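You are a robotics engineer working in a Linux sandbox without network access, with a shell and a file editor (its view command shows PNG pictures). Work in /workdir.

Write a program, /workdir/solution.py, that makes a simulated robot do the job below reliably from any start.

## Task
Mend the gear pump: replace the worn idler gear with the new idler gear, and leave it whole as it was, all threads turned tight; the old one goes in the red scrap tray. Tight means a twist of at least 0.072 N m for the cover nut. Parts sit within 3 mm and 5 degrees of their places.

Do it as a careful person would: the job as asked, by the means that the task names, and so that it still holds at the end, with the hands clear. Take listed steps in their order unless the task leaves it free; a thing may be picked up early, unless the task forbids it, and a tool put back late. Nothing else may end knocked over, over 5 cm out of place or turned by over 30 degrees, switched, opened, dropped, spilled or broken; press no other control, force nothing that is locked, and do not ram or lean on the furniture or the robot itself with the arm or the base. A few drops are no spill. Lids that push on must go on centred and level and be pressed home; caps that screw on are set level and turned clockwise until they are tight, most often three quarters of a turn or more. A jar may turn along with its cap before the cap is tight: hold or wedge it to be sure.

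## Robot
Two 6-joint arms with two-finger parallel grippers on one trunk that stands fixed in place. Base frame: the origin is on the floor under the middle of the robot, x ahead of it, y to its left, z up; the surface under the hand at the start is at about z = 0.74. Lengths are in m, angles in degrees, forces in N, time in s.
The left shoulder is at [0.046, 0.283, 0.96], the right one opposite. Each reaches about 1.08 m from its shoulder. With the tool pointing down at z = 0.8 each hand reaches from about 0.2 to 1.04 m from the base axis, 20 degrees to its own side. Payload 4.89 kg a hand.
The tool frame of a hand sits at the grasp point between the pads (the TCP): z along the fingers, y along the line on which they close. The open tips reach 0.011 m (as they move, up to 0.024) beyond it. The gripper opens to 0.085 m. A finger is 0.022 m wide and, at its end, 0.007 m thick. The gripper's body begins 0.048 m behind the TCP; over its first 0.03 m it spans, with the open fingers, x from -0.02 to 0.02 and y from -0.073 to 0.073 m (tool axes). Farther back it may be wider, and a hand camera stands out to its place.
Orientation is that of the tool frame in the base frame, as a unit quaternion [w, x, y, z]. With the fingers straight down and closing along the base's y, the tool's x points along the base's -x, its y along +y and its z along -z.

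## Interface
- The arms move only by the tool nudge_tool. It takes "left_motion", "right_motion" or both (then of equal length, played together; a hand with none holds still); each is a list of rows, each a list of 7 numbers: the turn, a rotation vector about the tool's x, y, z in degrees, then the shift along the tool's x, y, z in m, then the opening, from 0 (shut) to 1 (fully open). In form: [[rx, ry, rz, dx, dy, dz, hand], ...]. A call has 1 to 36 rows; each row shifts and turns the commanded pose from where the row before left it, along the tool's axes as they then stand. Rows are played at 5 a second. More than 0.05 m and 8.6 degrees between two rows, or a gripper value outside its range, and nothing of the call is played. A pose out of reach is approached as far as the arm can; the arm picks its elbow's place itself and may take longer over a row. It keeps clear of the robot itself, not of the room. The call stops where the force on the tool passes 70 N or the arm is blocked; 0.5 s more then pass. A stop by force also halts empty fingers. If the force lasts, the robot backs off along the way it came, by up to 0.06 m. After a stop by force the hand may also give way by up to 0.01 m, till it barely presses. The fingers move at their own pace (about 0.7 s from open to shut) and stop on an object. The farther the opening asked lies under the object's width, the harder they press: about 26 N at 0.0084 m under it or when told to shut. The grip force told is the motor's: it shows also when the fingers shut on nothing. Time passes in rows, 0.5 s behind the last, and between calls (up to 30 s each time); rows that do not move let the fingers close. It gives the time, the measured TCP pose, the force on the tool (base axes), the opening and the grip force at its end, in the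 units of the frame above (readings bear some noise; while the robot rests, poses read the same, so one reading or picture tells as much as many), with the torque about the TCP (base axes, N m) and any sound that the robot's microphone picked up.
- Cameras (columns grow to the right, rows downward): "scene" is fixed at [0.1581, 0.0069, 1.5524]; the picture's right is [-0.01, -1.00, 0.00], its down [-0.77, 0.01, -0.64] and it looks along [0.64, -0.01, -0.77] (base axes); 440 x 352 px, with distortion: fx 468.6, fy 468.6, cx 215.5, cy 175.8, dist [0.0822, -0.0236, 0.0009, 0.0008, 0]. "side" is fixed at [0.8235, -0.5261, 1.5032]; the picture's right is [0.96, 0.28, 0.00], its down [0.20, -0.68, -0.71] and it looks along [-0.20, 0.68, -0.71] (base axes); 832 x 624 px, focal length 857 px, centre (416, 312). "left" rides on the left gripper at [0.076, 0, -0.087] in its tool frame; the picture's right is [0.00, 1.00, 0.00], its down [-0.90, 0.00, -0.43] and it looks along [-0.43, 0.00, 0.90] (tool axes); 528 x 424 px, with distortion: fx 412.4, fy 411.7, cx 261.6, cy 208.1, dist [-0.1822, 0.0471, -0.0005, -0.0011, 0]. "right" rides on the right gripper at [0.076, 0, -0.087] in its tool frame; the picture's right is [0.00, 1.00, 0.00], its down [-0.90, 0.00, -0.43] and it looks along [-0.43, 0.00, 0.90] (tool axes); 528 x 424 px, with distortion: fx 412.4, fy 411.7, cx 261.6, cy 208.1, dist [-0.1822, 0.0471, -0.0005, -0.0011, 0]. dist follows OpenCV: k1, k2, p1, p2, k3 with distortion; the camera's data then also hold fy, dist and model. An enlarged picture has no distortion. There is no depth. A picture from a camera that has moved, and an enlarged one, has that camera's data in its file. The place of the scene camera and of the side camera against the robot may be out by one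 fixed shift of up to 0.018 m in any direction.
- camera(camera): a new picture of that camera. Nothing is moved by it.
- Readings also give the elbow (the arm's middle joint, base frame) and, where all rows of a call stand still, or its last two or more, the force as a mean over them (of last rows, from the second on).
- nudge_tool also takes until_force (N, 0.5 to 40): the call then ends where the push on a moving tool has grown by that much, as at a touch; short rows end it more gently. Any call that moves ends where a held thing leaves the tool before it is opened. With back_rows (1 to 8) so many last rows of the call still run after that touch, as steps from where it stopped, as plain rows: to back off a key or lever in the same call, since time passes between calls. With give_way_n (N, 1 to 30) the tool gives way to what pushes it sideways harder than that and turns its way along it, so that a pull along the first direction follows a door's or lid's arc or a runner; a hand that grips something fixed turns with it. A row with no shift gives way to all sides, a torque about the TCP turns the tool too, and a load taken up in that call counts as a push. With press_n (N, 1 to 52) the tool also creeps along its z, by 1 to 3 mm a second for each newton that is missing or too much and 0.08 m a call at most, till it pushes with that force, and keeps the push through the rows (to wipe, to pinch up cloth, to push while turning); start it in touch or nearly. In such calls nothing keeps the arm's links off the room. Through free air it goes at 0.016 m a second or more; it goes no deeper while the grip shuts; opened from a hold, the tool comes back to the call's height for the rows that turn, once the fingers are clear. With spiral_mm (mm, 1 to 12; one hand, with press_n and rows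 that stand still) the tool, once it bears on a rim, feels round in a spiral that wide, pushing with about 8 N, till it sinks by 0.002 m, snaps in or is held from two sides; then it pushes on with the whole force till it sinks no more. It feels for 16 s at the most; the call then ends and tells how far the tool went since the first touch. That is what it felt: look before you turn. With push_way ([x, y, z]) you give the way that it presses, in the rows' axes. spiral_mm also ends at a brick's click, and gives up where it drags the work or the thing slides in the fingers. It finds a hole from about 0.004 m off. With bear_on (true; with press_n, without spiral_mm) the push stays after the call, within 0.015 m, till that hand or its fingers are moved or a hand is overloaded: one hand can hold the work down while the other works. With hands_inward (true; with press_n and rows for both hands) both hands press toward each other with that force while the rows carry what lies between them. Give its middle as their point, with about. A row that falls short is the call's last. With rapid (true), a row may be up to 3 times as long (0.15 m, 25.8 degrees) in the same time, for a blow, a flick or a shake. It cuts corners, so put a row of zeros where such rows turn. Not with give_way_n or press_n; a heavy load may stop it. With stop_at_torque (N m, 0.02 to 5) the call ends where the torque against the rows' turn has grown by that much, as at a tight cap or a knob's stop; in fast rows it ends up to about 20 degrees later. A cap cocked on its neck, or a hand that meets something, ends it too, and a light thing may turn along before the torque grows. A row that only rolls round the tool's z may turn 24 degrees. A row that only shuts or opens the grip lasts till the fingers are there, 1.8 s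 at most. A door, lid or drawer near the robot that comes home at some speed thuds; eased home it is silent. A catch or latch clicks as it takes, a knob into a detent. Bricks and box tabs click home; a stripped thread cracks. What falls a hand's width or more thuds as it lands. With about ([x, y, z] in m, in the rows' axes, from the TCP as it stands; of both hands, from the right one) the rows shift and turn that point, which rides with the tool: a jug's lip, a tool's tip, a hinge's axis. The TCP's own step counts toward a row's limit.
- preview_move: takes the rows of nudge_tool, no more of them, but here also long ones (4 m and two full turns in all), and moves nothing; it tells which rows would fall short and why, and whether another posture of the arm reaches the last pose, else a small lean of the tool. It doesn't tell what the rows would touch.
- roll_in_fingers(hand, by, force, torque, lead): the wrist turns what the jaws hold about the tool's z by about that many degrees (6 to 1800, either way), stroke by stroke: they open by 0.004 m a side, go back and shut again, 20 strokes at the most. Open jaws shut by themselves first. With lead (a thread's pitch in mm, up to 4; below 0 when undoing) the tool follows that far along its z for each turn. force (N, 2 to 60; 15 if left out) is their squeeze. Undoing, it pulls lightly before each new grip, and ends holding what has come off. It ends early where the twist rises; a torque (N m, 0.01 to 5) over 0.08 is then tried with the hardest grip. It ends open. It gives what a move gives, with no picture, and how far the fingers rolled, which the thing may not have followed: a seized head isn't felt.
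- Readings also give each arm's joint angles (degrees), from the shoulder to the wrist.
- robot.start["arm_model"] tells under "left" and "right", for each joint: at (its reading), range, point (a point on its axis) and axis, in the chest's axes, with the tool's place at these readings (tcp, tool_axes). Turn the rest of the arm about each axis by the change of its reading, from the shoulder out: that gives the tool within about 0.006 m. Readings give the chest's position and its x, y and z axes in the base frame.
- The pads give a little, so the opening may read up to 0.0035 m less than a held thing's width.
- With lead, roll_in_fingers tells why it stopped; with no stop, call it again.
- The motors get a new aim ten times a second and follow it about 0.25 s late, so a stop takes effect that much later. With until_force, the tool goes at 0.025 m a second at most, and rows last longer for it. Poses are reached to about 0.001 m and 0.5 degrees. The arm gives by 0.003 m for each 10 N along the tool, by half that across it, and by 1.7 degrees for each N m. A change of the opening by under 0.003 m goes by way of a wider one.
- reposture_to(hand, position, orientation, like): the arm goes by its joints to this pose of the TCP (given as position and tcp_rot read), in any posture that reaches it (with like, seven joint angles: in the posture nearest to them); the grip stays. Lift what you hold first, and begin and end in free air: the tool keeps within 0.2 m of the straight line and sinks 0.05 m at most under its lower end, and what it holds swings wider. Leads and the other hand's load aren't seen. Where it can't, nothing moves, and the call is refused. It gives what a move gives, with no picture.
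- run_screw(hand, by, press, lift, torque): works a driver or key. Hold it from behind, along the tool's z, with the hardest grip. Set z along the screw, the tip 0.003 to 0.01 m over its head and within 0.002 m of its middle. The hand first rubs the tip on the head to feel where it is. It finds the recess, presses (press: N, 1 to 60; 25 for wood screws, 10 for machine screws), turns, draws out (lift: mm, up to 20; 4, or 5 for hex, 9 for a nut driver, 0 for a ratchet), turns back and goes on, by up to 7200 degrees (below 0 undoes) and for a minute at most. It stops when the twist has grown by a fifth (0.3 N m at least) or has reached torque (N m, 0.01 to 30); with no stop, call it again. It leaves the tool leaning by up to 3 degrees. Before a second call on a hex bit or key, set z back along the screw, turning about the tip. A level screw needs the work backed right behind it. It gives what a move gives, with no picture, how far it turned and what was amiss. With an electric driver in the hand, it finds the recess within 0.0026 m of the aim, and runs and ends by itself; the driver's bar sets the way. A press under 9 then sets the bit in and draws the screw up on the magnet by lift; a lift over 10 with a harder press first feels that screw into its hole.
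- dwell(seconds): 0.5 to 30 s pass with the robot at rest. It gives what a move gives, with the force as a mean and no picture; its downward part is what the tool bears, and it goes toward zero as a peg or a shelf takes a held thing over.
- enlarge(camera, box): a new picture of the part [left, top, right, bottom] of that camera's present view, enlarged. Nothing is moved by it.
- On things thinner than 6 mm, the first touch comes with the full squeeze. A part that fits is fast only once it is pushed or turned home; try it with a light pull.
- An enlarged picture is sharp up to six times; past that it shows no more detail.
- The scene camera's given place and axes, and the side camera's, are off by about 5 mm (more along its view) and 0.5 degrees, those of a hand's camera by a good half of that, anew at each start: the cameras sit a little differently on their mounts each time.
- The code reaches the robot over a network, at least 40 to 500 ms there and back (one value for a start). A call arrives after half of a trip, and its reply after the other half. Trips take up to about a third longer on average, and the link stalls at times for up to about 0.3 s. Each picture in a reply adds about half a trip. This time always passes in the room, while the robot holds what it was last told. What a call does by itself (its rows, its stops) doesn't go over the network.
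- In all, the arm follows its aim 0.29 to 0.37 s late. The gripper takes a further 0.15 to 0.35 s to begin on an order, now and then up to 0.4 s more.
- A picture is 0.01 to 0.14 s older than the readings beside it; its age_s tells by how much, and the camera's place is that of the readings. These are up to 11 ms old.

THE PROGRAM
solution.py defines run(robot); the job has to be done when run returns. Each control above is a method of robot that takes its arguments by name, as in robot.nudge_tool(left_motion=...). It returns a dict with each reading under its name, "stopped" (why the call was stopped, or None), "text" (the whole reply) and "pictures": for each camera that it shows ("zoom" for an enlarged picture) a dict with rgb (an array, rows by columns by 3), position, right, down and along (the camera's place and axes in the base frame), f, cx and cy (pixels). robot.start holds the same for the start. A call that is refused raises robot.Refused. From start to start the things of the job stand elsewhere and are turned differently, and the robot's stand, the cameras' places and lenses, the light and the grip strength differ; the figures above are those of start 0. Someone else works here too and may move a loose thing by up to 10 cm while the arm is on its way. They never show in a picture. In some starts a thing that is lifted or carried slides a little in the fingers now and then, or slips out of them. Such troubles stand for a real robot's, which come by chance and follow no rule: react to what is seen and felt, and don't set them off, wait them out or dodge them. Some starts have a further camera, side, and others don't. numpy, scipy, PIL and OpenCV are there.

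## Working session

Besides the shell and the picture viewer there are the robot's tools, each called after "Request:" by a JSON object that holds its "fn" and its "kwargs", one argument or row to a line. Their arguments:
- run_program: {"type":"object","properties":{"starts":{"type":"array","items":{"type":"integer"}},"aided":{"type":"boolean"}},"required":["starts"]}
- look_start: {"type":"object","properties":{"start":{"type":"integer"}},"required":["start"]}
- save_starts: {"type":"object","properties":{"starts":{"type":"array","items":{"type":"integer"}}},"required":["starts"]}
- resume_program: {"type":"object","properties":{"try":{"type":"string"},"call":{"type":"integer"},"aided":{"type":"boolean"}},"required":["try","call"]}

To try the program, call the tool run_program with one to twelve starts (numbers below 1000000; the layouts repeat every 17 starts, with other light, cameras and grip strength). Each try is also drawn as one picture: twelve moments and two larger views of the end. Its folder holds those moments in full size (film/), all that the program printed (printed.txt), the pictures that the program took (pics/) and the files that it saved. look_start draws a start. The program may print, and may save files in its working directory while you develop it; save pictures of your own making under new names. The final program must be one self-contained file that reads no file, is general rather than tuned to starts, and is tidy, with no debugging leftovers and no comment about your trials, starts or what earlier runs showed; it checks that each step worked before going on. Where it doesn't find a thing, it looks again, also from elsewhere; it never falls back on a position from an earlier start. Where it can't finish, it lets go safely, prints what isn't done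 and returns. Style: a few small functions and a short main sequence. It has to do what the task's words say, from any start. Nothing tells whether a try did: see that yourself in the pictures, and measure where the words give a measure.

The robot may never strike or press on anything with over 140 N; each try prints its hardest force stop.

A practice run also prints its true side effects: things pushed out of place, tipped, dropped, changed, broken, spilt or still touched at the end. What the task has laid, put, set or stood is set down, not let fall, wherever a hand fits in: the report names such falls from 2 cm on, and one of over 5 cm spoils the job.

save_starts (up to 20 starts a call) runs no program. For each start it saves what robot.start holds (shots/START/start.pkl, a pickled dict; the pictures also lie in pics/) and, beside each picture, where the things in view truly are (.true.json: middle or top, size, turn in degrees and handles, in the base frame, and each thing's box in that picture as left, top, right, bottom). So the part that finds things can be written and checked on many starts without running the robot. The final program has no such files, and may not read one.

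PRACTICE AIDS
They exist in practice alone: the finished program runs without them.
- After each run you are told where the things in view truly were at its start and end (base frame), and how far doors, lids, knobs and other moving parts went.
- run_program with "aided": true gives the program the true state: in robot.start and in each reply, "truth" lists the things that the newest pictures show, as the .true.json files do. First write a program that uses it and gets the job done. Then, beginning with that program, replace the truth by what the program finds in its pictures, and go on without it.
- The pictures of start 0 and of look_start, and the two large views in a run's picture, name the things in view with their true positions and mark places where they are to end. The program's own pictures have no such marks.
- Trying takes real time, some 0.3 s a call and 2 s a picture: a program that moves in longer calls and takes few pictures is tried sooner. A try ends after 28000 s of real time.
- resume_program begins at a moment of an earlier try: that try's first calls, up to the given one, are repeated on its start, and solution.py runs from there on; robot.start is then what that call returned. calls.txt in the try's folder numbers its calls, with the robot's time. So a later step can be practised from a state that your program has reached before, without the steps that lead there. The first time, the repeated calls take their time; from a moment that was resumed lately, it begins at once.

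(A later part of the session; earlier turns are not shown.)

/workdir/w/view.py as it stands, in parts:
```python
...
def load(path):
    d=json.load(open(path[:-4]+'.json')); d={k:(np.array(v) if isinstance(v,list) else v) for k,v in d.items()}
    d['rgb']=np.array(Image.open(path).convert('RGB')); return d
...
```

```bash
cd /workdir; cat src/40_job.py w/dbg.py w/d1.py w/data.py
```

```text
SWING = 150  # the wrist turns a nut this far to either side of its middle
NUT_OPEN, NUT_GAP = 0.022, 0.0025
TIGHT = 0.11


def attempts(step, *arguments, count=4):
    """Do a step, and do it again where it went wrong."""
    for left in range(count - 1, -1, -1):
        try:
            return step(*arguments)
        except Failed as trouble:
            print(f"{step.__name__}: {trouble}")
            if not left:
                raise


class Job:
    def __init__(self, robot):
        pictures = [Picture(data) for data in robot.start["pictures"].values()]
        guesses = patches(pictures, "blue")
        work = guesses[:1] + patches(pictures, "wood")[:1]
        arms = [Arm(robot, "left"), Arm(robot, "right")]
        self.arm, idle = sorted(arms, key=lambda arm: max(np.linalg.norm(p - arm.shoulder) for p in work))
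        self.eye = Eye(self.arm)
        idle.move(at_height(idle.shoulder + [0.36, 0, 0], BENCH_HEIGHT + 0.41))
        self.find_pump(guesses)

    def at(self, x, y, z):
        return self.pump + spin(self.yaw) @ [x, y, z]

    def find_pump(self, guesses):
        """Find the pump, and from many views of it also how the camera sits on the hand."""
        for guess in guesses:
            first = self.eye.look(guess + 0.05 * UP, 0.34)
            self.pump, yaw, score = match(first, PUMP, at_height(guess, BENCH_HEIGHT), 0.11, np.arange(0, 180, 3), 0.0015)
            if score > 0.4:
                break
        else:
            raise Failed("the pump was not found")
        self.yaw = self.arm.nearest_yaw(self.pump, yaw, 180, -90)
        pictures = [first] + self.overview()
        for turn, lean in ((-130, 0), (-65, 22), (0, 0), (65, 22), (130, 0)):
            pictures.append(self.eye.look(self.at(0, 0, COVER_TOP), 0.2, self.arm.heading(self.pump) + turn, lean))
        guesses = [match(p, PUMP, self.pump, 0.015, self.yaw + np.arange(-3, 4))[:2] for p in pictures]
        self.pump, axes, share = fit(pictures, PUMP, guesses, [0.01] * 3 + [0, 0, 0.05] + [0.003] * 3 + [0.005] * 3)
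        if share < 0.45:
            raise Failed("the pump could not be measured")
        self.yaw = yaw_of(axes)
        self.eye.learn(pictures[-1], self.arm.position, self.arm.axes)
        self.bench = Bench(self.pump, self.yaw, pictures)

    def overview(self):
        return [self.eye.look(self.at(x, -0.025, 0), 0.42, self.yaw + 90) for x in (-0.1, 0.17)]

    def free_spot(self, size, near, yaws):
        """A free place on the bench, near a point and far from the edge, and a yaw for the hand there."""
        bench, arm = self.bench, self.arm
        room = bench.room(size)
        cost = np.linalg.norm((bench.points - near)[..., :2], axis=2)
        cost -= 1.5 * np.minimum(bench.inland, 0.13) + 3 * np.minimum(room, 0.03)
        for spot in bench.points[room > 0.006][np.argsort(cost[room > 0.006])][::3]:
            for yaw in yaws(spot):
                axes = pointing_down(yaw)
                if bench.fits(spot + 0.026 * UP, axes, 0.035) and arm.reaches(at_height(spot, CLEAR + 0.02), axes):
                    return spot, yaw
        raise Failed("there is no free place on the bench")

    def take(self, foot, axes, width, ledge, gap=0.001):
        """Grip a part that stands at foot, with the fingertips just above the ledge beside its grip."""
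        arm = self.arm
        tcp = foot + (ledge + 0.011 * abs(axes[2, 0])) * UP - TIP * axes[:, 2]
        arm.rise(CLEAR)
        arm.move(at_height(tcp, max(CLEAR, tcp[2] + 0.024)), axes, width + 0.009)
        arm.settle(tcp + 0.024 * UP, axes)
        if not arm.feel(tcp[2] - 0.005, 3, 0.002) or abs(arm.position[2] - tcp[2]) > 0.004:
            raise Failed("the fingers did not come down round the part")
        foot = foot + (arm.position[2] - tcp[2]) * UP
        arm.move(at_height(tcp, arm.position[2] + gap), axes)
        self.held = (foot - arm.position) @ arm.axes * [1, 0, 1]
        arm.grip(0)
        if abs(arm.width - width) > 0.0035:
            raise Failed("the fingers did not shut on the part")
        arm.holding = True

    def carry(self, foot, axes, over):
        """Bring the held part to just above foot, passing over the pump at a height."""
        arm = self.arm
        tcp = foot - axes @ self.held
        height = self.pump[2] + over + tcp[2] - foot[2]
        arm.rise(height)
        arm.move(at_height(tcp, height), axes)

    def lower(self, foot, axes, start, force=4):
        """Lower the held part from start above foot till it bears; gives how far above foot that was."""
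        arm = self.arm
        arm.settle(foot + start * UP, axes, tip=self.held)
        if not arm.feel(arm.aim[2] - start - 0.005, force, 0.0015):
            raise Failed("the part found nothing to bear on")
        return (arm.position + arm.axes @ self.held - foot)[2]

    def let_go(self):
        self.arm.holding = False
        self.arm.grip(self.arm.width + 0.012)
        self.arm.rise(CLEAR)

    def unscrew(self, stud):
        arm, seat = self.arm, self.at(*stud, COVER_TOP)
        middle = arm.heading(seat)
        yaw = arm.nearest_yaw(seat, self.yaw + 30, 60, 10 - SWING)
        self.take(seat, pointing_down(yaw), 0.013, 0, NUT_GAP)
        height, turned = arm.position[2], 0
        while turned < 3600:
            arm.screw(yaw - middle - SWING, 0)
            turned, yaw = turned + middle + SWING - yaw, middle - SWING
            if turned > 1400 and not arm.feel(arm.aim[2] + 0.01, 8, 0.0015):
                return
            arm.holding = False
            arm.settle(at_height(seat, height + PITCH * turned / 360), pointing_down(yaw), NUT_OPEN)
            arm.grip(0)
            arm.holding = True
        raise Failed("a nut did not come off")

    def nut_off(self, stud):
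        arm = self.arm
        spot, yaw = self.free_spot(np.multiply(NUT_SIZE, 1.8), self.at(*stud, 0),
                                   lambda spot: arm.heading(spot) + np.arange(SWING, -SWING - 1, -30))
        self.unscrew(stud)
        self.carry(spot, pointing_down(yaw), COVER_TOP + 0.03)
        self.lower(spot, pointing_down(yaw), 0.012)
        self.let_go()
        self.bench.mark(spot, NUT_SIZE, 0.02)
        return spot, yaw

    def cover_off(self, spot):
        arm = self.arm
        axes = pointing_down(arm.nearest_yaw(self.pump, self.yaw, 180))
        self.take(self.at(0, 0, BODY_TOP), axes, 0.023, 0.008)
        if arm.feel(arm.aim[2] + 0.024, 18, 0.004):
            raise Failed("the cover sticks")
        self.carry(spot, axes, COVER_TOP + 0.026)
        self.lower(spot, axes, 0.012, 6)
        self.let_go()

    def worn_side(self):
        """Which pocket holds the rusty gear: 1 or -1 along the pump's x."""
        picture = self.eye.look(self.at(0, 0, BODY_TOP))
        rust = [picture.at(picture.mask("rust", 0.25), grid(self.at(side * POCKET, 0, BODY_TOP), 12, 0.001), 0).mean()
                for side in (1, -1)]
        if max(rust) < 0.15:
            raise Failed("no worn gear is seen in the pump")
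        return 1 if rust[0] > rust[1] else -1

    def tray(self, picture):
        points = grid(self.pump + 0.03 * UP, 200, 0.002)
        red = largest(ndimage.binary_opening(picture.at(picture.mask("red", 0.45), points, 0) > 0.5))
        if red.sum() < 1000:
            raise Failed("the tray is not in sight")
        return at_height(points[filled(red)].mean(axis=0), self.pump[2] + TRAY_FLOOR)

    def scrap_gear(self, side):
        arm = self.arm
        tray = self.tray(self.overview()[0])
        axes = pointing_down(arm.nearest_yaw(self.pump, self.yaw, 180))
        self.take(self.at(side * POCKET, 0, BODY_TOP - TEETH_TOP), axes, 0.012, TEETH_TOP)
        if arm.feel(arm.aim[2] + 0.03, 15, 0.005):
            raise Failed("the worn gear sticks")
        self.carry(tray, axes, COVER_TOP + 0.024)
        tray = self.tray(self.eye.shoot())
        self.lower(tray, axes, 0.012)
        self.let_go()

    def new_gear(self, side):
        arm, teeth = self.arm, np.arange(0, 36, 3)
        seat = self.at(side * POCKET, 0, BODY_TOP - TEETH_TOP)
        drive = locate(self.eye.look(self.at(0, 0, BODY_TOP)), GEAR, seat - self.at(2 * side * POCKET, 0, 0) + self.pump, 0.004, teeth)
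        level = self.pump + (BLOCK_TOP - 0.012) * UP
        foot, _, score = max((match(p, GEAR, level, 0.35, teeth[::2]) for p in self.overview()), key=lambda found: found[2])
        foot, yaw = locate(self.eye.look(foot + TEETH_TOP * UP), GEAR, foot, 0.02, teeth)
        for lean in range(0, 30, 2):
            axes = pointing_down(arm.heading(foot), arm.lean(foot, lean))
            if arm.reaches(at_height(foot, CLEAR + 0.035), axes):
                break
        self.take(foot, axes, 0.012, TEETH_TOP)
        if arm.feel(arm.aim[2] + 0.015, 15, 0.005):
            raise Failed("the new gear sticks")
        axes = spin(wrap(2 * self.yaw + 18 - drive[1] - yaw, 36)) @ axes
        self.carry(seat, axes, COVER_TOP + 0.024)
        short = self.lower(seat, axes, 0.04, 6)
        self.let_go()
        return short

    def cover_on(self, spot):
        arm, seat = self.arm, self.at(0, 0, BODY_TOP)
        foot, yaw = locate(self.eye.look(spot, 0.2, arm.nearest_yaw(spot, self.yaw, 180)), COVER, spot, 0.03, self.yaw + np.arange(-12, 13, 2))
        self.take(foot, pointing_down(arm.nearest_yaw(self.pump, yaw, 180)), 0.023, 0.008)
        axes = pointing_down(self.yaw - wrap(yaw - yaw_and_lean(arm.aim_axes)[0], 180) * 0 + round((yaw_and_lean(arm.aim_axes)[0] - self.yaw) / 180) * 180)
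        self.carry(seat, axes, COVER_TOP + 0.026)
        picture = self.eye.shoot()
        foot, turn, share = fit([picture], COVER, [match(picture, COVER, arm.position + arm.axes @ self.held, 0.005, self.yaw + np.arange(-2, 3))[:2]],
                                [0.002, 0.002, 0.003, 0, 0.02, 0.02])
        self.seen = ((foot - arm.position) @ arm.axes - self.held, np.degrees(turn_of(spin(-self.yaw) @ turn)), share)
        short = self.lower(seat, axes, 0.03, 10)
        self.let_go()
        return short

    def nut_on(self, stud, spot, yaw):
        arm, seat = self.arm, self.at(*stud, COVER_TOP)
        around = spot + NUT_MIDDLE * UP
        pictures = [self.eye.look(around, 0.2, arm.heading(spot) + turn) for turn in (0, 120)]
        self.free_fit = fit_nut(pictures, around)
        middle, axes, miss = self.upright_fit = fit_nut(pictures, around, True)
        self.take(middle - NUT_MIDDLE * UP, pointing_down(yaw), 0.013, 0, NUT_GAP)
        self.bench.mark(spot, NUT_SIZE, 0)
        start = pointing_down(arm.heading(seat) + SWING)
        self.carry(seat, start, COVER_TOP + 0.03)
        self.lower(seat, start, 0.02)
        height = arm.position[2]
        for stroke in range(9):
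            if stroke:
                arm.holding = False
                arm.settle(at_height(seat, height - PITCH * 2 * SWING * stroke / 360), start, NUT_OPEN)
            arm.grip(0.007)
            if stroke == 0:
                arm.move(arm.aim - 0.0015 * UP)
            if not arm.screw(2 * SWING, 0.007, 24 if stroke < 5 else 8.5, stop_at_torque=TIGHT):
                break
            if stroke == 0 and not arm.feel(arm.aim[2] + 0.006, 6):
                raise Failed("the nut did not take the thread")
        self.let_go()


def run(robot):
    job = Job(robot)
    cover_spot, _ = job.free_spot(COVER_SIZE, job.pump, lambda spot: [job.arm.nearest_yaw(job.pump, job.yaw, 180)])
    job.bench.mark(cover_spot, COVER_SIZE, 0.02)
    nuts = [job.nut_off(stud) for stud in STUDS]
    job.cover_off(cover_spot)
    side = job.worn_side()
    job.scrap_gear(side)
    job.new_gear(side)
    job.cover_on(cover_spot)
    for stud, nut in list(zip(STUDS, nuts))[::-1]:
        job.nut_on(stud, *nut)
    job.arm.rise(CLEAR + 0.1)


# ---------------- debugging harness (not part of the final program) ----------------
import pickle, traceback, sys
np.set_printoptions(precision=4, suppress=True, linewidth=200)
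LOG=open('log.txt','w')
def log(*a): print(*a,file=LOG); LOG.flush()
def mm(v): return (np.asarray(v)*1000).round(1)
class Rec:
    def __init__(s,robot): s.robot=robot; s.start=robot.start; s.Refused=robot.Refused; s.truth={}; s.t=0; s.n=0; s.upd(robot.start)
    def upd(s,r):
        s.fresh=r.get('truth') or []
        if s.fresh: s.last=s.fresh
        for t in s.fresh: s.truth[t['name']]=t
    def __getattr__(s,n):
        def f(**kw):
            r=getattr(s.robot,n)(**kw); s.upd(r); s.t=r.get('time_s',s.t); s.n+=1
            x=[l for l in r['text'].split('\n') if not l.startswith(('left','right','chest','time','taken')) and 'times;' not in l and 'as much as was asked' not in l]
            x=[l.replace('; the commanded pose is now the measured one','')[:150] for l in x]
            if n!='camera':
                side='left' if 'left_motion' in kw or kw.get('hand')=='left' else 'right'
                R=Rotation.from_quat(np.roll(r[side+'_tcp_rot'],-1)).as_matrix(); yw,ln=yaw_and_lean(R)
                log(f"      #{s.n} t={s.t} n={len(kw.get(side+'_motion',[]))} p={mm(r[side+'_position'])} yaw={yw:.1f} lean={np.degrees(ln[:2]).round(1)} w={r[side+'_gripper_width']*1000:.1f} g={r[side+'_finger_force']} F={r.get(side+'_mean force',r[side+'_wrist_force'])} T={r[side+'_ft_torque'][2]}",{k:v for k,v in kw.items() if 'motion' not in k} or '',x or '')
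            if any('heard' in l or 'left the tool' in l for l in x): log('!!!',s.t,x)
            return r
        return f
def wrap_method(cls,name,after=None):
    old=getattr(cls,name)
    def new(self,*a,**k):
        log(f'> {name}',*[mm(x) if isinstance(x,np.ndarray) and x.shape==(3,) else '' if isinstance(x,(np.ndarray,list)) or callable(x) else x for x in a])
        out=old(self,*a,**k)
        if after: after(self,out,*a)
        return out
    new.__name__=name
    setattr(cls,name,new)
SHOTS=[]
_shoot=Eye.shoot
def shoot(self):
    p=_shoot(self); r=self.arm.robot
    SHOTS.append(dict(n=r.n,t=r.t,position=p.position,axes=p.axes,tcp=self.arm.position,tool=self.arm.axes,width=self.arm.width,truth=r.fresh)); log(f'      #{r.n} picture')
    return p
Eye.shoot=shoot
def near(job,P):
    T=[t for t in job.arm.robot.last if 'centre' in t and ('nut' in t['name'] or 'idler' in t['name'] or 'cover' in t['name'])] if hasattr(job.arm.robot,'last') else []
    if not T: return ''
    t=min(T,key=lambda t:np.linalg.norm((np.array(t['centre'])-P)[:2])); return f"{t['name']} est-true {mm((P-np.array(t['centre']))[:2])} z {t['centre'][2]} yaw {t['yaw']} tilt {t['tilt']}"
_run=run
def debug(main):
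    def run(robot):
        robot=Rec(robot); JOBS.clear()
        try: main(robot)
        except Exception: log(traceback.format_exc()); print(traceback.format_exc()[-500:])
        finally:
            state={k:v for k,v in vars(JOBS[0]).items() if k in('pump','yaw')} if JOBS else {}
            pickle.dump(dict(shots=SHOTS,**state),open('shots.pkl','wb')); print('ended at',robot.t,'s, calls',robot.n)
    return run
JOBS=[]
_init=Job.__init__
def init(self,robot): JOBS.append(self); _init(self,robot)
Job.__init__=init
wrap_method(Job,'find_pump',lambda j,o,*a:log('= pump',mm(j.pump),round(j.yaw,2),near(j,j.pump)))
wrap_method(Job,'free_spot',lambda j,o,*a:log('= spot',mm((o[0]-j.pump)@spin(j.yaw)),round(o[1]-j.arm.heading(o[0]))))
wrap_method(Job,'take',lambda j,o,*a:log('= took',mm(j.held),j.arm.width,near(j,a[0])))
wrap_method(Job,'lower',lambda j,o,*a:log('= lowered',mm(o),mm((j.arm.position+j.arm.axes@j.held-a[0])[:2])))
for n in ('unscrew','nut_off','cover_off','scrap_gear','new_gear','carry','let_go'): wrap_method(Job,n)
wrap_method(Job,'worn_side',lambda j,o:log('= side',o))
wrap_method(Job,'cover_on',lambda j,o,*a:log('= cover seen',mm(j.seen[0]),j.seen[1].round(2),j.seen[2]))
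wrap_method(Job,'nut_on',lambda j,o,*a:log('= nut fit',mm(j.free_fit[0]-a[1]),j.free_fit[1][:,2].round(2),round(j.free_fit[2],2),mm(j.upright_fit[0]-a[1]),round(wrap(yaw_of(j.upright_fit[1])-a[2],60)),round(j.upright_fit[2],2)))
run=debug(_run)
import pickle,glob,numpy as np,cv2
from PIL import Image
np.set_printoptions(precision=4, suppress=True, linewidth=200)
DIRS=sorted(glob.glob('runs/013_start*'))+['runs/012_start27']
def rec(d): return pickle.load(open(d+'/rec.pkl','rb'))
def show(ims,n,name='w/m.png',sc=1):
    ims=[np.asarray(i) for i in ims]
    ims=[np.dstack([i]*3) if i.ndim==2 else i for i in ims]
    ims=[(i*255 if i.dtype==bool else i).astype(np.uint8) for i in ims]
    h=max(i.shape[0] for i in ims); w=max(i.shape[1] for i in ims)
    ims=[np.pad(i,((0,h-i.shape[0]),(0,w-i.shape[1]),(0,0))) for i in ims]
    while len(ims)%n: ims.append(ims[0]*0)
    im=np.vstack([np.hstack(ims[k:k+n]) for k in range(0,len(ims),n)])
    if sc!=1: im=cv2.resize(im,None,fx=sc,fy=sc,interpolation=cv2.INTER_AREA if sc<1 else cv2.INTER_CUBIC)
    Image.fromarray(im).save(name)
```

```bash
cd /workdir; ls runs | tail -20; ls runs/014_start0; for s in 0; do grep -n "^[>=]" runs/014_start$s/log.txt | cut -c1-200 | tail -70; done; tail -22 runs/014_start0/log.txt | cut -c1-220
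```

```text
013_start21
013_start22
013_start23
013_start24
013_start25
013_start26
013_start28
013_start29
014_start0
014_start10
014_start17
014_start2
014_start20
014_start24
014_start25
014_start28
014_start29
014_start32
014_start6
014_start8
calls.txt
film
film.png
log.txt
pics
printed.txt
shots.pkl
solution.py
25:> unscrew (0.04, 0.03)
26:> take [743.9 -47.9 825.3]  0.013 0 0.0025
33:= took [-0.1  0.  26.9] 0.0129 cover nut est-true [-0.1  0.1] z 0.836 yaw -45.0 tilt 0
63:> carry [774.4  59.2 739.3]  0.11599999999999999
66:> lower [774.4  59.2 739.3]  0.012
72:= lowered -0.1 [2.4 1.4]
73:> let_go
76:> nut_off (-0.04, -0.03)
77:> free_spot  [644.9 -33.7 739.3] 
78:= spot [-110.3  -42.4    0. ] -60
79:> unscrew (-0.04, -0.03)
80:> take [644.9 -33.7 825.3]  0.013 0 0.0025
87:= took [ 1.5 -0.  26.3] 0.013 cover nut est-true [-0.1  0.3] z 0.836 yaw -45.0 tilt 0
120:> carry [586.4   7.2 739.3]  0.11599999999999999
123:> lower [586.4   7.2 739.3]  0.012
127:= lowered 0.4 [1.  0.4]
128:> let_go
131:> nut_off (0.04, -0.03)
132:> free_spot  [701.5 -90.3 739.3] 
133:= spot [  39.6 -101.8    0. ] 30
134:> unscrew (0.04, -0.03)
135:> take [701.5 -90.3 825.3]  0.013 0 0.0025
142:= took [-0.3  0.  25.8] 0.0128 cover nut est-true [ 0.5 -0.3] z 0.836 yaw -45.0 tilt 0
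180:> carry [ 650.4 -140.8  739.3]  0.11599999999999999
183:> lower [ 650.4 -140.8  739.3]  0.012
189:= lowered 1.2 [-0.7  0.5]
190:> let_go
193:> nut_off (-0.04, 0.03)
194:> free_spot  [687.3   8.7 739.3] 
195:= spot [-62.2  96.2   0. ] -120
196:> unscrew (-0.04, 0.03)
197:> take [687.3   8.7 825.3]  0.013 0 0.0025
203:= took [-1.  -0.  26.2] 0.0133 cover nut est-true [ 0.3 -0.3] z 0.836 yaw -44.0 tilt 0
234:> carry [718.4  71.2 739.3]  0.11599999999999999
237:> lower [718.4  71.2 739.3]  0.012
241:= lowered 0.5 [0.5 0.3]
242:> let_go
245:> cover_off [ 786.4 -184.8  739.3]
246:> take [694.4 -40.8 817.3]  0.023 0.008
253:= took [-0.3 -0.  33. ] 0.0225 pump cover est-true [0.4 0.2] z 0.828 yaw -45.0 tilt 0
255:> carry [ 786.4 -184.8  739.3]  0.11199999999999999
258:> lower [ 786.4 -184.8  739.3]  0.012 6
264:= lowered -0.0 [1.6 0.1]
265:> let_go
268:> worn_side
271:= side 1
272:> scrap_gear 1
277:> take [705.4 -51.7 777.3]  0.012 0.04
285:= took [-0.2 -0.  64.8] 0.0118 worn idler gear est-true [-0.6  0.3] z 0.804 yaw -27.0 tilt 0
287:> carry [592.4 108.8 743.3]  0.10999999999999999
291:> lower [592.  114.4 743.3]  0.012
297:= lowered 0.9 [-0. -0.]
298:> let_go
301:> new_gear 1
310:> take [833.6 -88.5 763.3]  0.012 0.04
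319:= took [ 0.   0.  65.7] 0.012 new idler gear est-true [-0.4 -0.5] z 0.79 yaw -29.0 tilt 0
321:> carry [705.4 -51.7 777.3]  0.10999999999999999
324:> lower [705.4 -51.7 777.3]  0.04 6
328:= lowered 28.5 [2.3 1.8]
329:> let_go
332:> cover_on [ 786.4 -184.8  739.3]
335:> take [ 787.7 -184.2  739.3]  0.023 0.008
342:= took [ 0.2 -0.  32.9] 0.0228 pump cover est-true [-0.3 -0.2] z 0.749 yaw -45.0 tilt 0
343:> carry [694.4 -40.8 817.3]  0.11199999999999999
347:> lower [694.4 -40.8 817.3]  0.03 10
351:= lowered 0.3 [-0.6  0.5]
352:> let_go
355:= cover seen [ 0.  -0.2  0. ] [-0.    0.04  0.32] 0.7157676348547718
356:> nut_on (-0.04, 0.03) [718.4  71.2 739.3] -92.66872064182718
361:> take [719.6  72.9 739.3]  0.013 0 0.0025
      #289 t=638.2 n=3 p=[719.2  72.5 788.8] yaw=-93.0 lean=[0.1 0.1] w=22.5 g=0.0 F=[0.1, -0.1, -0.1] T=0.01  
      #290 t=641.9 n=15 p=[719.   72.  763.9] yaw=-93.0 lean=[0.1 0.1] w=22.5 g=0.0 F=[-0.8, -0.2, 0.6] T=0.0 {'until_force': 3} 
      #291 t=643.4 n=3 p=[719.2  73.9 766.1] yaw=-92.5 lean=[0.1 0.1] w=22.5 g=0.1 F=[-0.08, 0.19, 0.01] T=-0.01  
      #292 t=644.8 n=1 p=[719.2  73.8 766. ] yaw=-92.5 lean=[0.1 0.1] w=0.0 g=18.0 F=[-0.14, -0.13, 0.1] T=-0.02  
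Traceback (most recent call last):
  File "solution.py", line 829, in run
    try: main(robot)
         ~~~~^^^^^^^
  File "solution.py", line 777, in run
    job.nut_on(stud, *nut)
    ~~~~~~~~~~^^^^^^^^^^^^
  File "solution.py", line 809, in new
    out=old(self,*a,**k)
  File "solution.py", line 746, in nut_on
    self.take(middle - NUT_MIDDLE * UP, pointing_down(yaw), 0.013, 0, NUT_GAP)
    ~~~~~~~~~^^^^^^^^^^^^^^^^^^^^^^^^^^^^^^^^^^^^^^^^^^^^^^^^^^^^^^^^^^^^^^^^^
  File "solution.py", line 809, in new
    out=old(self,*a,**k)
  File "solution.py", line 616, in take
    raise Failed("the fingers did not shut on the part")
<run_path>.Failed: the fingers did not shut on the part
```

```bash
cd /workdir; tail -40 runs/014_start2/log.txt | cut -c1-240; echo; tail -22 runs/014_start29/log.txt | cut -c1-240; nproc
```

```text
      #82 t=199.0 n=1 p=[580.6 332.2 857.2] yaw=-144.7 lean=[0.1 0.3] w=12.8 g=28.0 F=[-0.17, 0.71, 0.39] T=0.01  
      #83 t=202.4 n=13 p=[580.5 331.6 858.3] yaw=155.2 lean=[0.  0.1] w=13.2 g=27.7 F=[0.2, 0.2, -3.3] T=0.01  
      #84 t=203.9 n=7 p=[580.5 331.6 858.3] yaw=155.2 lean=[0.  0.1] w=13.2 g=28.0 F=[-1.7, 0.3, -1.6] T=0.05 {'until_force': 8} 
      #85 t=208.6 n=17 p=[579.7 332.  859. ] yaw=-144.8 lean=[0.2 0.1] w=22.4 g=0.0 F=[-0.06, -0.03, 0.18] T=-0.02  
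      #86 t=210.2 n=1 p=[579.9 331.6 859. ] yaw=-144.8 lean=[ 0.1 -0.1] w=12.7 g=27.9 F=[0.91, -0.93, 0.1] T=-0.01  
      #87 t=213.6 n=13 p=[579.8 331.6 859.2] yaw=155.0 lean=[0.1 0.3] w=12.7 g=27.8 F=[-0.4, 0.7, -0.6] T=0.0  
      #88 t=215.8 n=7 p=[579.  331.8 869.8] yaw=154.9 lean=[0.2 0.3] w=12.7 g=27.8 F=[0.5, -0.2, -0.3] T=-0.01 {'until_force': 8} 
> carry [556.  457.8 739.4]  0.11599999999999999
      #89 t=217.2 n=3 p=[578.4 331.  881. ] yaw=154.9 lean=[0.1 0.3] w=12.7 g=28.0 F=[-0.03, -0.03, -0.19] T=-0.01  
      #90 t=220.9 n=14 p=[555.2 459.6 880.4] yaw=-39.9 lean=[ 0.2 -0.3] w=12.7 g=27.8 F=[0.01, 0.59, -0.18] T=0.03  
> lower [556.  457.8 739.4]  0.012
      #91 t=222.7 n=5 p=[555.4 455.7 779.1] yaw=-39.8 lean=[ 0.2 -0.1] w=12.7 g=27.8 F=[0.26, 0.11, -0.59] T=-0.01  
      #92 t=224.1 n=3 p=[556.7 457.4 783.7] yaw=-39.8 lean=[-0.  -0.4] w=0.3 g=18.3 F=[-0.53, -5.01, 14.82] T=-0.05  
Traceback (most recent call last):
  File "solution.py", line 829, in run
    try: main(robot)
         ~~~~^^^^^^^
  File "solution.py", line 770, in run
    nuts = [job.nut_off(stud) for stud in STUDS]
            ~~~~~~~~~~~^^^^^^
  File "solution.py", line 809, in new
    out=old(self,*a,**k)
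  File "solution.py", line 663, in nut_off
    self.lower(spot, pointing_down(yaw), 0.012)
    ~~~~~~~~~~^^^^^^^^^^^^^^^^^^^^^^^^^^^^^^^^^
  File "solution.py", line 809, in new
    out=old(self,*a,**k)
  File "solution.py", line 630, in lower
    arm.settle(foot + start * UP, axes, tip=self.held)
    ~~~~~~~~~~^^^^^^^^^^^^^^^^^^^^^^^^^^^^^^^^^^^^^^^^
  File "solution.py", line 167, in settle
    self.move(point - axes @ tip, axes, width)
    ~~~~~~~~~^^^^^^^^^^^^^^^^^^^^^^^^^^^^^^^^^
  File "solution.py", line 157, in move
    if not self.play(self.open_to(width) + self.rows_to(point, axes, step) + self.still(2)):
           ~~~~~~~~~^^^^^^^^^^^^^^^^^^^^^^^^^^^^^^^^^^^^^^^^^^^^^^^^^^^^^^^^^^^^^^^^^^^^^^^
  File "solution.py", line 121, in play
    raise Dropped("a part slipped out of the fingers")
<run_path>.Dropped: a part slipped out of the fingers


      #260 t=623.2 n=8 p=[610.5 362.  914.1] yaw=8.0 lean=[-0.1 -0. ] w=60.0 g=0.0 F=[0.64, -0.14, 0.29] T=-0.01  
      #261 picture
      #262 t=627.5 n=12 p=[ 515.6  233.1 1036.7] yaw=89.8 lean=[ 0.1 -0.1] w=85.2 g=0.1 F=[0.08, -0.34, -0.11] T=0.05  
      #263 picture
      #264 t=630.9 n=9 p=[ 786.9  230.  1038.7] yaw=89.8 lean=[ 0.1 -0.1] w=85.2 g=0.1 F=[0.86, -0.34, 0.48] T=0.01  
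      #265 picture
      #266 t=635.2 n=11 p=[597.4 371.6 899.2] yaw=9.1 lean=[0.3 0. ] w=85.2 g=0.0 F=[-0.37, 0.39, -0.41] T=-0.04  
      #267 picture
Traceback (most recent call last):
  File "solution.py", line 829, in run
    try: main(robot)
         ~~~~^^^^^^^
  File "solution.py", line 774, in run
    job.new_gear(side)
    ~~~~~~~~~~~~^^^^^^
  File "solution.py", line 809, in new
    out=old(self,*a,**k)
  File "solution.py", line 712, in new_gear
    foot, yaw = locate(self.eye.look(foot + TEETH_TOP * UP), GEAR, foot, 0.02, teeth)
    ^^^^^^^^^
TypeError: cannot unpack non-iterable NoneType object

2
```

```bash
cd /workdir; python3 - <<'E'
import pickle,numpy as np
s=pickle.load(open('runs/014_start0/shots.pkl','rb'))
for sh in s['shots'][7:]:
    print(sh['n'],sh['t'],[(t['name'][:9],np.round(np.array(t['centre'])*1000).astype(int).tolist()) for t in sh['truth'] if 'centre' in t and ('nut' in t['name'] or 'idler' in t['name'] or 'tray' in t['name'])])
E
sed -n 300,332p runs/014_start0/log.txt | cut -c1-230; ls runs/014_start0/pics; grep -h "= lowered" -B4 runs/014_start*/log.txt | grep -A4 "0.04 6" | grep "= lowered"
```

```text
17 27.6 [('new idler', [834, -89, 790]), ('cover nut', [645, -34, 836]), ('cover nut', [687, 9, 836]), ('cover nut', [701, -90, 836]), ('cover nut', [744, -48, 836]), ('red scrap', [593, 113, 755])]
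218 504.0 [('new idler', [834, -89, 790]), ('cover nut', [588, 6, 750]), ('cover nut', [719, 73, 750]), ('cover nut', [650, -140, 750]), ('cover nut', [777, 60, 750]), ('worn idle', [706, -52, 804]), ('red scrap', [593, 113, 755])]
220 507.5 [('new idler', [834, -89, 790]), ('cover nut', [588, 6, 750]), ('cover nut', [719, 73, 750]), ('cover nut', [650, -140, 750]), ('cover nut', [777, 60, 750]), ('worn idle', [706, -52, 804]), ('red scrap', [593, 113, 755])]
222 510.5 [('new idler', [834, -89, 790]), ('cover nut', [588, 6, 750]), ('cover nut', [719, 73, 750]), ('cover nut', [650, -140, 750]), ('cover nut', [777, 60, 750]), ('worn idle', [706, -52, 804])]
233 532.0 [('new idler', [834, -89, 790]), ('cover nut', [588, 6, 750]), ('cover nut', [719, 73, 750]), ('cover nut', [650, -140, 750]), ('cover nut', [777, 60, 750]), ('worn idle', [594, 109, 872]), ('red scrap', [593, 113, 755])]
242 549.0 [('new idler', [834, -89, 790]), ('cover nut', [588, 6, 750]), ('cover nut', [719, 73, 750]), ('cover nut', [650, -140, 750]), ('cover nut', [777, 60, 750]), ('worn idle', [593, 114, 770]), ('red scrap', [593, 113, 755])]
244 552.4 [('new idler', [834, -89, 790]), ('cover nut', [588, 6, 750]), ('cover nut', [719, 73, 750]), ('cover nut', [650, -140, 750]), ('cover nut', [777, 60, 750]), ('worn idle', [593, 114, 770]), ('red scrap', [593, 113, 755])]
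246 555.4 [('new idler', [834, -89, 790]), ('cover nut', [588, 6, 750]), ('cover nut', [719, 73, 750]), ('cover nut', [650, -140, 750]), ('cover nut', [777, 60, 750])]
248 558.9 [('new idler', [834, -89, 790]), ('cover nut', [588, 6, 750]), ('cover nut', [719, 73, 750]), ('cover nut', [650, -140, 750]), ('cover nut', [777, 60, 750]), ('red scrap', [593, 113, 755])]
266 591.1 [('new idler', [706, -52, 804]), ('cover nut', [588, 6, 750]), ('cover nut', [719, 73, 750]), ('cover nut', [650, -140, 750]), ('cover nut', [777, 60, 750]), ('red scrap', [593, 113, 755])]
275 607.7 [('new idler', [706, -52, 804]), ('cover nut', [588, 6, 750]), ('cover nut', [719, 73, 750]), ('cover nut', [650, -140, 750]), ('cover nut', [777, 60, 750]), ('red scrap', [593, 113, 755])]
282 623.2 [('new idler', [705, -52, 804]), ('cover nut', [588, 6, 750]), ('cover nut', [719, 73, 750]), ('cover nut', [650, -140, 750]), ('cover nut', [777, 60, 750]), ('worn idle', [593, 114, 770]), ('red scrap', [593, 113, 755])]
284 626.8 [('new idler', [705, -52, 804]), ('cover nut', [588, 6, 750]), ('cover nut', [719, 73, 750]), ('cover nut', [650, -140, 750]), ('cover nut', [777, 60, 750]), ('worn idle', [593, 114, 770]), ('red scrap', [593, 113, 755])]
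      #240 t=545.5 n=4 p=[590.5 113.1 885.6] yaw=-45.4 lean=[-0.4  0. ] w=24.7 g=0.1 F=[-0.21, -0.26, 0.23] T=0.0  
> new_gear 1
      #241 t=549.0 n=10 p=[686.1 -42.4 911.1] yaw=20.2 lean=[-0.1  0.1] w=60.2 g=0.2 F=[-0.16, -0.27, 0.02] T=0.02  
      #242 picture
      #243 t=552.4 n=8 p=[ 537.5  -63.8 1032.4] yaw=44.8 lean=[0.1 0.1] w=85.4 g=0.1 F=[-1.04, -0.57, 0.34] T=-0.02  
      #244 picture
      #245 t=555.4 n=9 p=[ 725.3 -247.4 1033. ] yaw=45.3 lean=[-0.1  0.1] w=85.4 g=0.0 F=[0.69, -0.23, 0.25] T=-0.01  
      #246 picture
      #247 t=558.9 n=8 p=[821.4 -93.5 898. ] yaw=13.8 lean=[-0.2 -0.1] w=85.4 g=0.0 F=[0.48, 0.49, -0.26] T=-0.02  
      #248 picture
> take [833.6 -88.5 763.3]  0.012 0.04
      #249 t=561.7 n=4 p=[834.7 -87.5 884.7] yaw=13.8 lean=[-0.2 -0.1] w=21.1 g=0.1 F=[0.66, 0.05, -0.04] T=0.0  
      #250 t=563.1 n=3 p=[835.5 -88.2 853. ] yaw=14.3 lean=[ 0.2 -0.1] w=21.1 g=0.1 F=[0.28, -0.08, -0.12] T=0.01  
      #251 t=564.6 n=3 p=[833.5 -89.1 851.4] yaw=14.3 lean=[ 0.2 -0.1] w=21.1 g=0.1 F=[0.25, -0.25, -0.21] T=0.01  
      #252 t=566.0 n=3 p=[834.6 -88.1 850.4] yaw=14.3 lean=[ 0.2 -0.1] w=21.1 g=0.1 F=[-0.1, 0.19, 0.0] T=-0.02  
      #253 t=567.5 n=3 p=[833.7 -88.4 850.9] yaw=13.8 lean=[-0.4  0.1] w=21.1 g=0.0 F=[0.18, -0.29, -0.09] T=-0.01  
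      #254 t=571.1 n=15 p=[833.7 -88.4 827.9] yaw=13.8 lean=[-0.4  0.1] w=21.1 g=0.1 F=[-0.2, -0.3, -0.3] T=0.01 {'until_force': 3} 
      #255 t=572.5 n=3 p=[833.7 -88.3 829.8] yaw=13.8 lean=[-0.4  0.1] w=21.1 g=0.2 F=[-0.08, 0.42, -0.17] T=0.0  
      #256 t=573.9 n=1 p=[833.7 -88.3 829.8] yaw=14.3 lean=[-0.2  0.1] w=12.0 g=25.6 F=[0.04, 0.05, 0.01] T=0.0  
= took [ 0.   0.  65.7] 0.012 new idler gear est-true [-0.4 -0.5] z 0.79 yaw -29.0 tilt 0
      #257 t=575.5 n=4 p=[834.7 -89.3 844.7] yaw=14.3 lean=[-0.4  0.1] w=12.0 g=25.7 F=[0.7, 0.6, -1.9] T=-0.02 {'until_force': 15} 
> carry [705.4 -51.7 777.3]  0.10999999999999999
      #258 t=577.3 n=4 p=[833.8 -87.6 916.2] yaw=14.3 lean=[-0.4  0.1] w=12.0 g=25.8 F=[-0.36, 0.16, -1.07] T=0.03  
      #259 t=579.3 n=6 p=[705.1 -53.2 916.4] yaw=16.4 lean=[0.2 0. ] w=12.0 g=25.9 F=[-0.7, 0.39, -1.8] T=0.01  
> lower [705.4 -51.7 777.3]  0.04 6
      #260 t=580.8 n=3 p=[703.7 -53.2 883.2] yaw=16.4 lean=[0.2 0. ] w=12.0 g=25.6 F=[0.17, 0.08, -2.41] T=-0.02  
      #261 t=582.2 n=3 p=[705.8 -52.  882.8] yaw=16.4 lean=[0.2 0. ] w=12.0 g=25.5 F=[0.14, -0.03, -1.88] T=0.02  
      #262 t=585.0 n=31 p=[707.7 -50.2 871.5] yaw=16.4 lean=[0.2 0. ] w=12.0 g=25.8 F=[0.2, -0.3, -0.3] T=-0.02 {'until_force': 6} 
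= lowered 28.5 [2.3 1.8]
> let_go
      #263 t=586.4 n=1 p=[707.7 -51.1 871.6] yaw=16.4 lean=[0.2 0. ] w=24.3 g=0.1 F=[0.03, -0.06, -0.11] T=0.01  
      #264 t=587.9 n=3 p=[708.7 -51.  885.5] yaw=16.4 lean=[0.2 0. ] w=24.3 g=0.1 F=[-0.1, 0.08, 0.18] T=-0.01  
> cover_on [ 786.4 -184.8  739.3]
000_left.json
000_left.png
000_right.json
000_right.png
000_scene.json
000_scene.png
000_side.json
000_side.png
004_right.json
004_right.png
006_right.json
006_right.png
009_right.json
009_right.png
011_right.json
011_right.png
014_right.json
014_right.png
016_right.json
016_right.png
019_right.json
019_right.png
021_right.json
021_right.png
260_right.json
260_right.png
262_right.json
262_right.png
264_right.json
264_right.png
276_right.json
276_right.png
286_right.json
286_right.png
288_right.json
288_right.png
290_right.json
290_right.png
292_right.json
292_right.png
311_right.json
311_right.png
321_right.json
321_right.png
328_right.json
328_right.png
330_right.json
330_right.png
= lowered 28.5 [2.3 1.8]
= lowered 26.4 [-1.6 -0.7]
= lowered 2.6 [-0.3  0.2]
= lowered -0.6 [-0.1  0.5]
= lowered 1.8 [-0.6 -0.7]
```

```bash
cd /workdir; for s in 6 8 17 24 25 28; do echo == $s; grep -n "stop_at_torque" runs/014_start$s/log.txt | grep -i "stopped\|grown\|torque ag" | cut -c1-260; done
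```

```text
== 6
418:      #337 t=745.7 n=36 p=[616.6 -62.4 854. ] yaw=119.3 lean=[0.2 0. ] w=13.5 g=20.6 F=[1.1, 0.0, -0.1] T=-0.12 {'stop_at_torque': 0.11} ['stopped in row 8 (right hand): the torque grew by the amount asked']
474:      #385 t=855.8 n=36 p=[ 629.2 -155.9  853.4] yaw=106.5 lean=[0.5 0.1] w=12.8 g=19.1 F=[1.6, 0.1, -0.6] T=0.0 {'stop_at_torque': 0.11} ['stopped in row 8 (right hand): the torque grew by the amount asked']
530:      #433 t=978.5 n=36 p=[ 574.4 -105.   853.8] yaw=117.3 lean=[0.2 0. ] w=13.2 g=19.4 F=[0.7, -0.9, 0.1] T=-0.14 {'stop_at_torque': 0.11} ['stopped in row 8 (right hand): the torque grew by the amount asked']
588:      #483 t=1104.8 n=36 p=[ 673.  -118.7  854.2] yaw=113.1 lean=[-0.1  0.1] w=13.3 g=19.9 F=[0.6, -0.2, 0.4] T=-0.09 {'stop_at_torque': 0.11} ['stopped in row 8 (right hand): the torque grew by the amount asked']
== 8
394:      #313 t=686.1 n=36 p=[758.3  78.8 852.7] yaw=124.8 lean=[ 0.2 -0.2] w=12.9 g=13.7 F=[-0.5, 0.3, 0.0] T=-0.1 {'stop_at_torque': 0.11} ['stopped in row 8 (right hand): the torque grew by the amount asked']
452:      #363 t=802.5 n=36 p=[772.3 -19.9 852.2] yaw=119.0 lean=[ 0. -0.] w=13.2 g=15.1 F=[0.9, 0.6, -0.4] T=-0.13 {'stop_at_torque': 0.11} ['stopped in row 8 (right hand): the torque grew by the amount asked']
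509:      #412 t=921.7 n=36 p=[715.5  37.  852.3] yaw=123.8 lean=[-0.2  0.1] w=13.2 g=14.0 F=[-0.7, 1.1, 0.4] T=-0.11 {'stop_at_torque': 0.11} ['stopped in row 8 (right hand): the torque grew by the amount asked']
565:      #460 t=1037.2 n=36 p=[814.6  22.8 853. ] yaw=120.1 lean=[-0.2  0.1] w=13.3 g=13.3 F=[0.0, 0.0, 0.0] T=-0.1 {'stop_at_torque': 0.11} ['stopped in row 8 (right hand): the torque grew by the amount asked']
== 17
371:      #290 t=650.2 n=36 p=[687.1   8.9 852.4] yaw=122.4 lean=[0.1 0.1] w=13.2 g=12.6 F=[-1.3, 0.6, 0.4] T=-0.11 {'stop_at_torque': 0.11} ['stopped in row 8 (right hand): the torque grew by the amount asked']
420:      #331 t=753.8 n=36 p=[701.5 -90.  852.8] yaw=115.8 lean=[0.1 0.1] w=13.0 g=13.0 F=[-0.6, 1.1, -1.4] T=-0.14 {'stop_at_torque': 0.11} ['stopped in row 8 (right hand): the torque grew by the amount asked']
470:      #373 t=861.7 n=36 p=[644.9 -33.5 853.4] yaw=121.1 lean=[0.3 0.2] w=12.9 g=12.5 F=[-1.3, 0.2, -0.1] T=-0.07 {'stop_at_torque': 0.11} ['stopped in row 8 (right hand): the torque grew by the amount asked']
518:      #413 t=968.8 n=36 p=[743.8 -47.9 853.7] yaw=116.8 lean=[-0.1  0.1] w=13.1 g=12.6 F=[-1.2, 0.8, -0.2] T=-0.11 {'stop_at_torque': 0.11} ['stopped in row 8 (right hand): the torque grew by the amount asked']
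== 24
400:      #319 t=682.8 n=36 p=[651.9 -26.6 855.9] yaw=121.1 lean=[ 0. -0.] w=12.7 g=31.2 F=[0.7, 0.8, -0.7] T=-0.13 {'stop_at_torque': 0.11} ['stopped in row 8 (right hand): the torque grew by the amount asked']
456:      #367 t=796.0 n=36 p=[ 663.2 -121.3  851.9] yaw=121.1 lean=[ 0.3 -0. ] w=12.9 g=31.0 F=[0.3, 0.3, 0.2] T=-0.01 {'stop_at_torque': 0.11} ['stopped in row 6 (right hand): the torque grew by the amount asked']
512:      #415 t=911.8 n=36 p=[609.5 -69.1 852.8] yaw=67.0 lean=[ 0.2 -0. ] w=12.7 g=31.0 F=[-0.1, -1.0, 0.3] T=-0.07 {'stop_at_torque': 0.11} ['stopped in row 15 (right hand): the torque grew by the amount asked']
573:      #468 t=1033.2 n=36 p=[708.6 -83.5 855.9] yaw=116.2 lean=[ 0.  -0.2] w=12.7 g=30.7 F=[-0.4, -0.6, 0.5] T=-0.09 {'stop_at_torque': 0.11} ['stopped in row 8 (right hand): the torque grew by the amount asked']
== 25
402:      #321 t=755.0 n=36 p=[758.1  79.1 853.1] yaw=124.5 lean=[-0.1  0.1] w=12.9 g=24.0 F=[-0.5, 0.2, -0.5] T=-0.09 {'stop_at_torque': 0.11} ['stopped in row 8 (right hand): the torque grew by the amount asked']
451:      #362 t=869.0 n=36 p=[772.4 -20.2 856.6] yaw=118.6 lean=[-0.2  0.1] w=13.0 g=22.5 F=[1.0, -0.2, 0.0] T=-0.11 {'stop_at_torque': 0.11} ['stopped in row 8 (right hand): the torque grew by the amount asked']
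501:      #404 t=989.5 n=36 p=[715.6  36.7 852.3] yaw=123.3 lean=[-0.2 -0.1] w=13.2 g=22.5 F=[-1.0, 1.0, -0.3] T=-0.11 {'stop_at_torque': 0.11} ['stopped in row 8 (right hand): the torque grew by the amount asked']
551:      #446 t=1107.1 n=36 p=[814.8  22.3 852.8] yaw=120.0 lean=[-0.   0.2] w=12.6 g=23.1 F=[0.8, -0.9, 0.1] T=-0.1 {'stop_at_torque': 0.11} ['stopped in row 8 (right hand): the torque grew by the amount asked']
== 28
411:      #330 t=790.7 n=36 p=[580.  542.1 852.1] yaw=126.9 lean=[ 0.3 -0.3] w=13.3 g=16.0 F=[0.8, -0.9, 0.2] T=-0.14 {'stop_at_torque': 0.11} ['stopped in row 8 (left hand): the torque grew by the amount asked']
470:      #381 t=921.9 n=36 p=[660.1 481.9 852.3] yaw=117.1 lean=[-0.2 -0. ] w=13.0 g=15.6 F=[-0.7, 0.8, 0.3] T=-0.17 {'stop_at_torque': 0.11} ['stopped in row 8 (left hand): the torque grew by the amount asked']
522:      #425 t=1044.2 n=36 p=[580.2 481.7 853.5] yaw=119.3 lean=[ 0.3 -0. ] w=13.6 g=16.2 F=[0.3, -0.6, 0.3] T=-0.13 {'stop_at_torque': 0.11} ['stopped in row 8 (left hand): the torque grew by the amount asked']
579:      #474 t=1171.5 n=36 p=[660.2 541.7 853.2] yaw=122.8 lean=[-0.1 -0.1] w=13.3 g=16.5 F=[-0.6, 1.0, 0.3] T=-0.12 {'stop_at_torque': 0.11} ['stopped in row 8 (left hand): the torque grew by the amount asked']
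```

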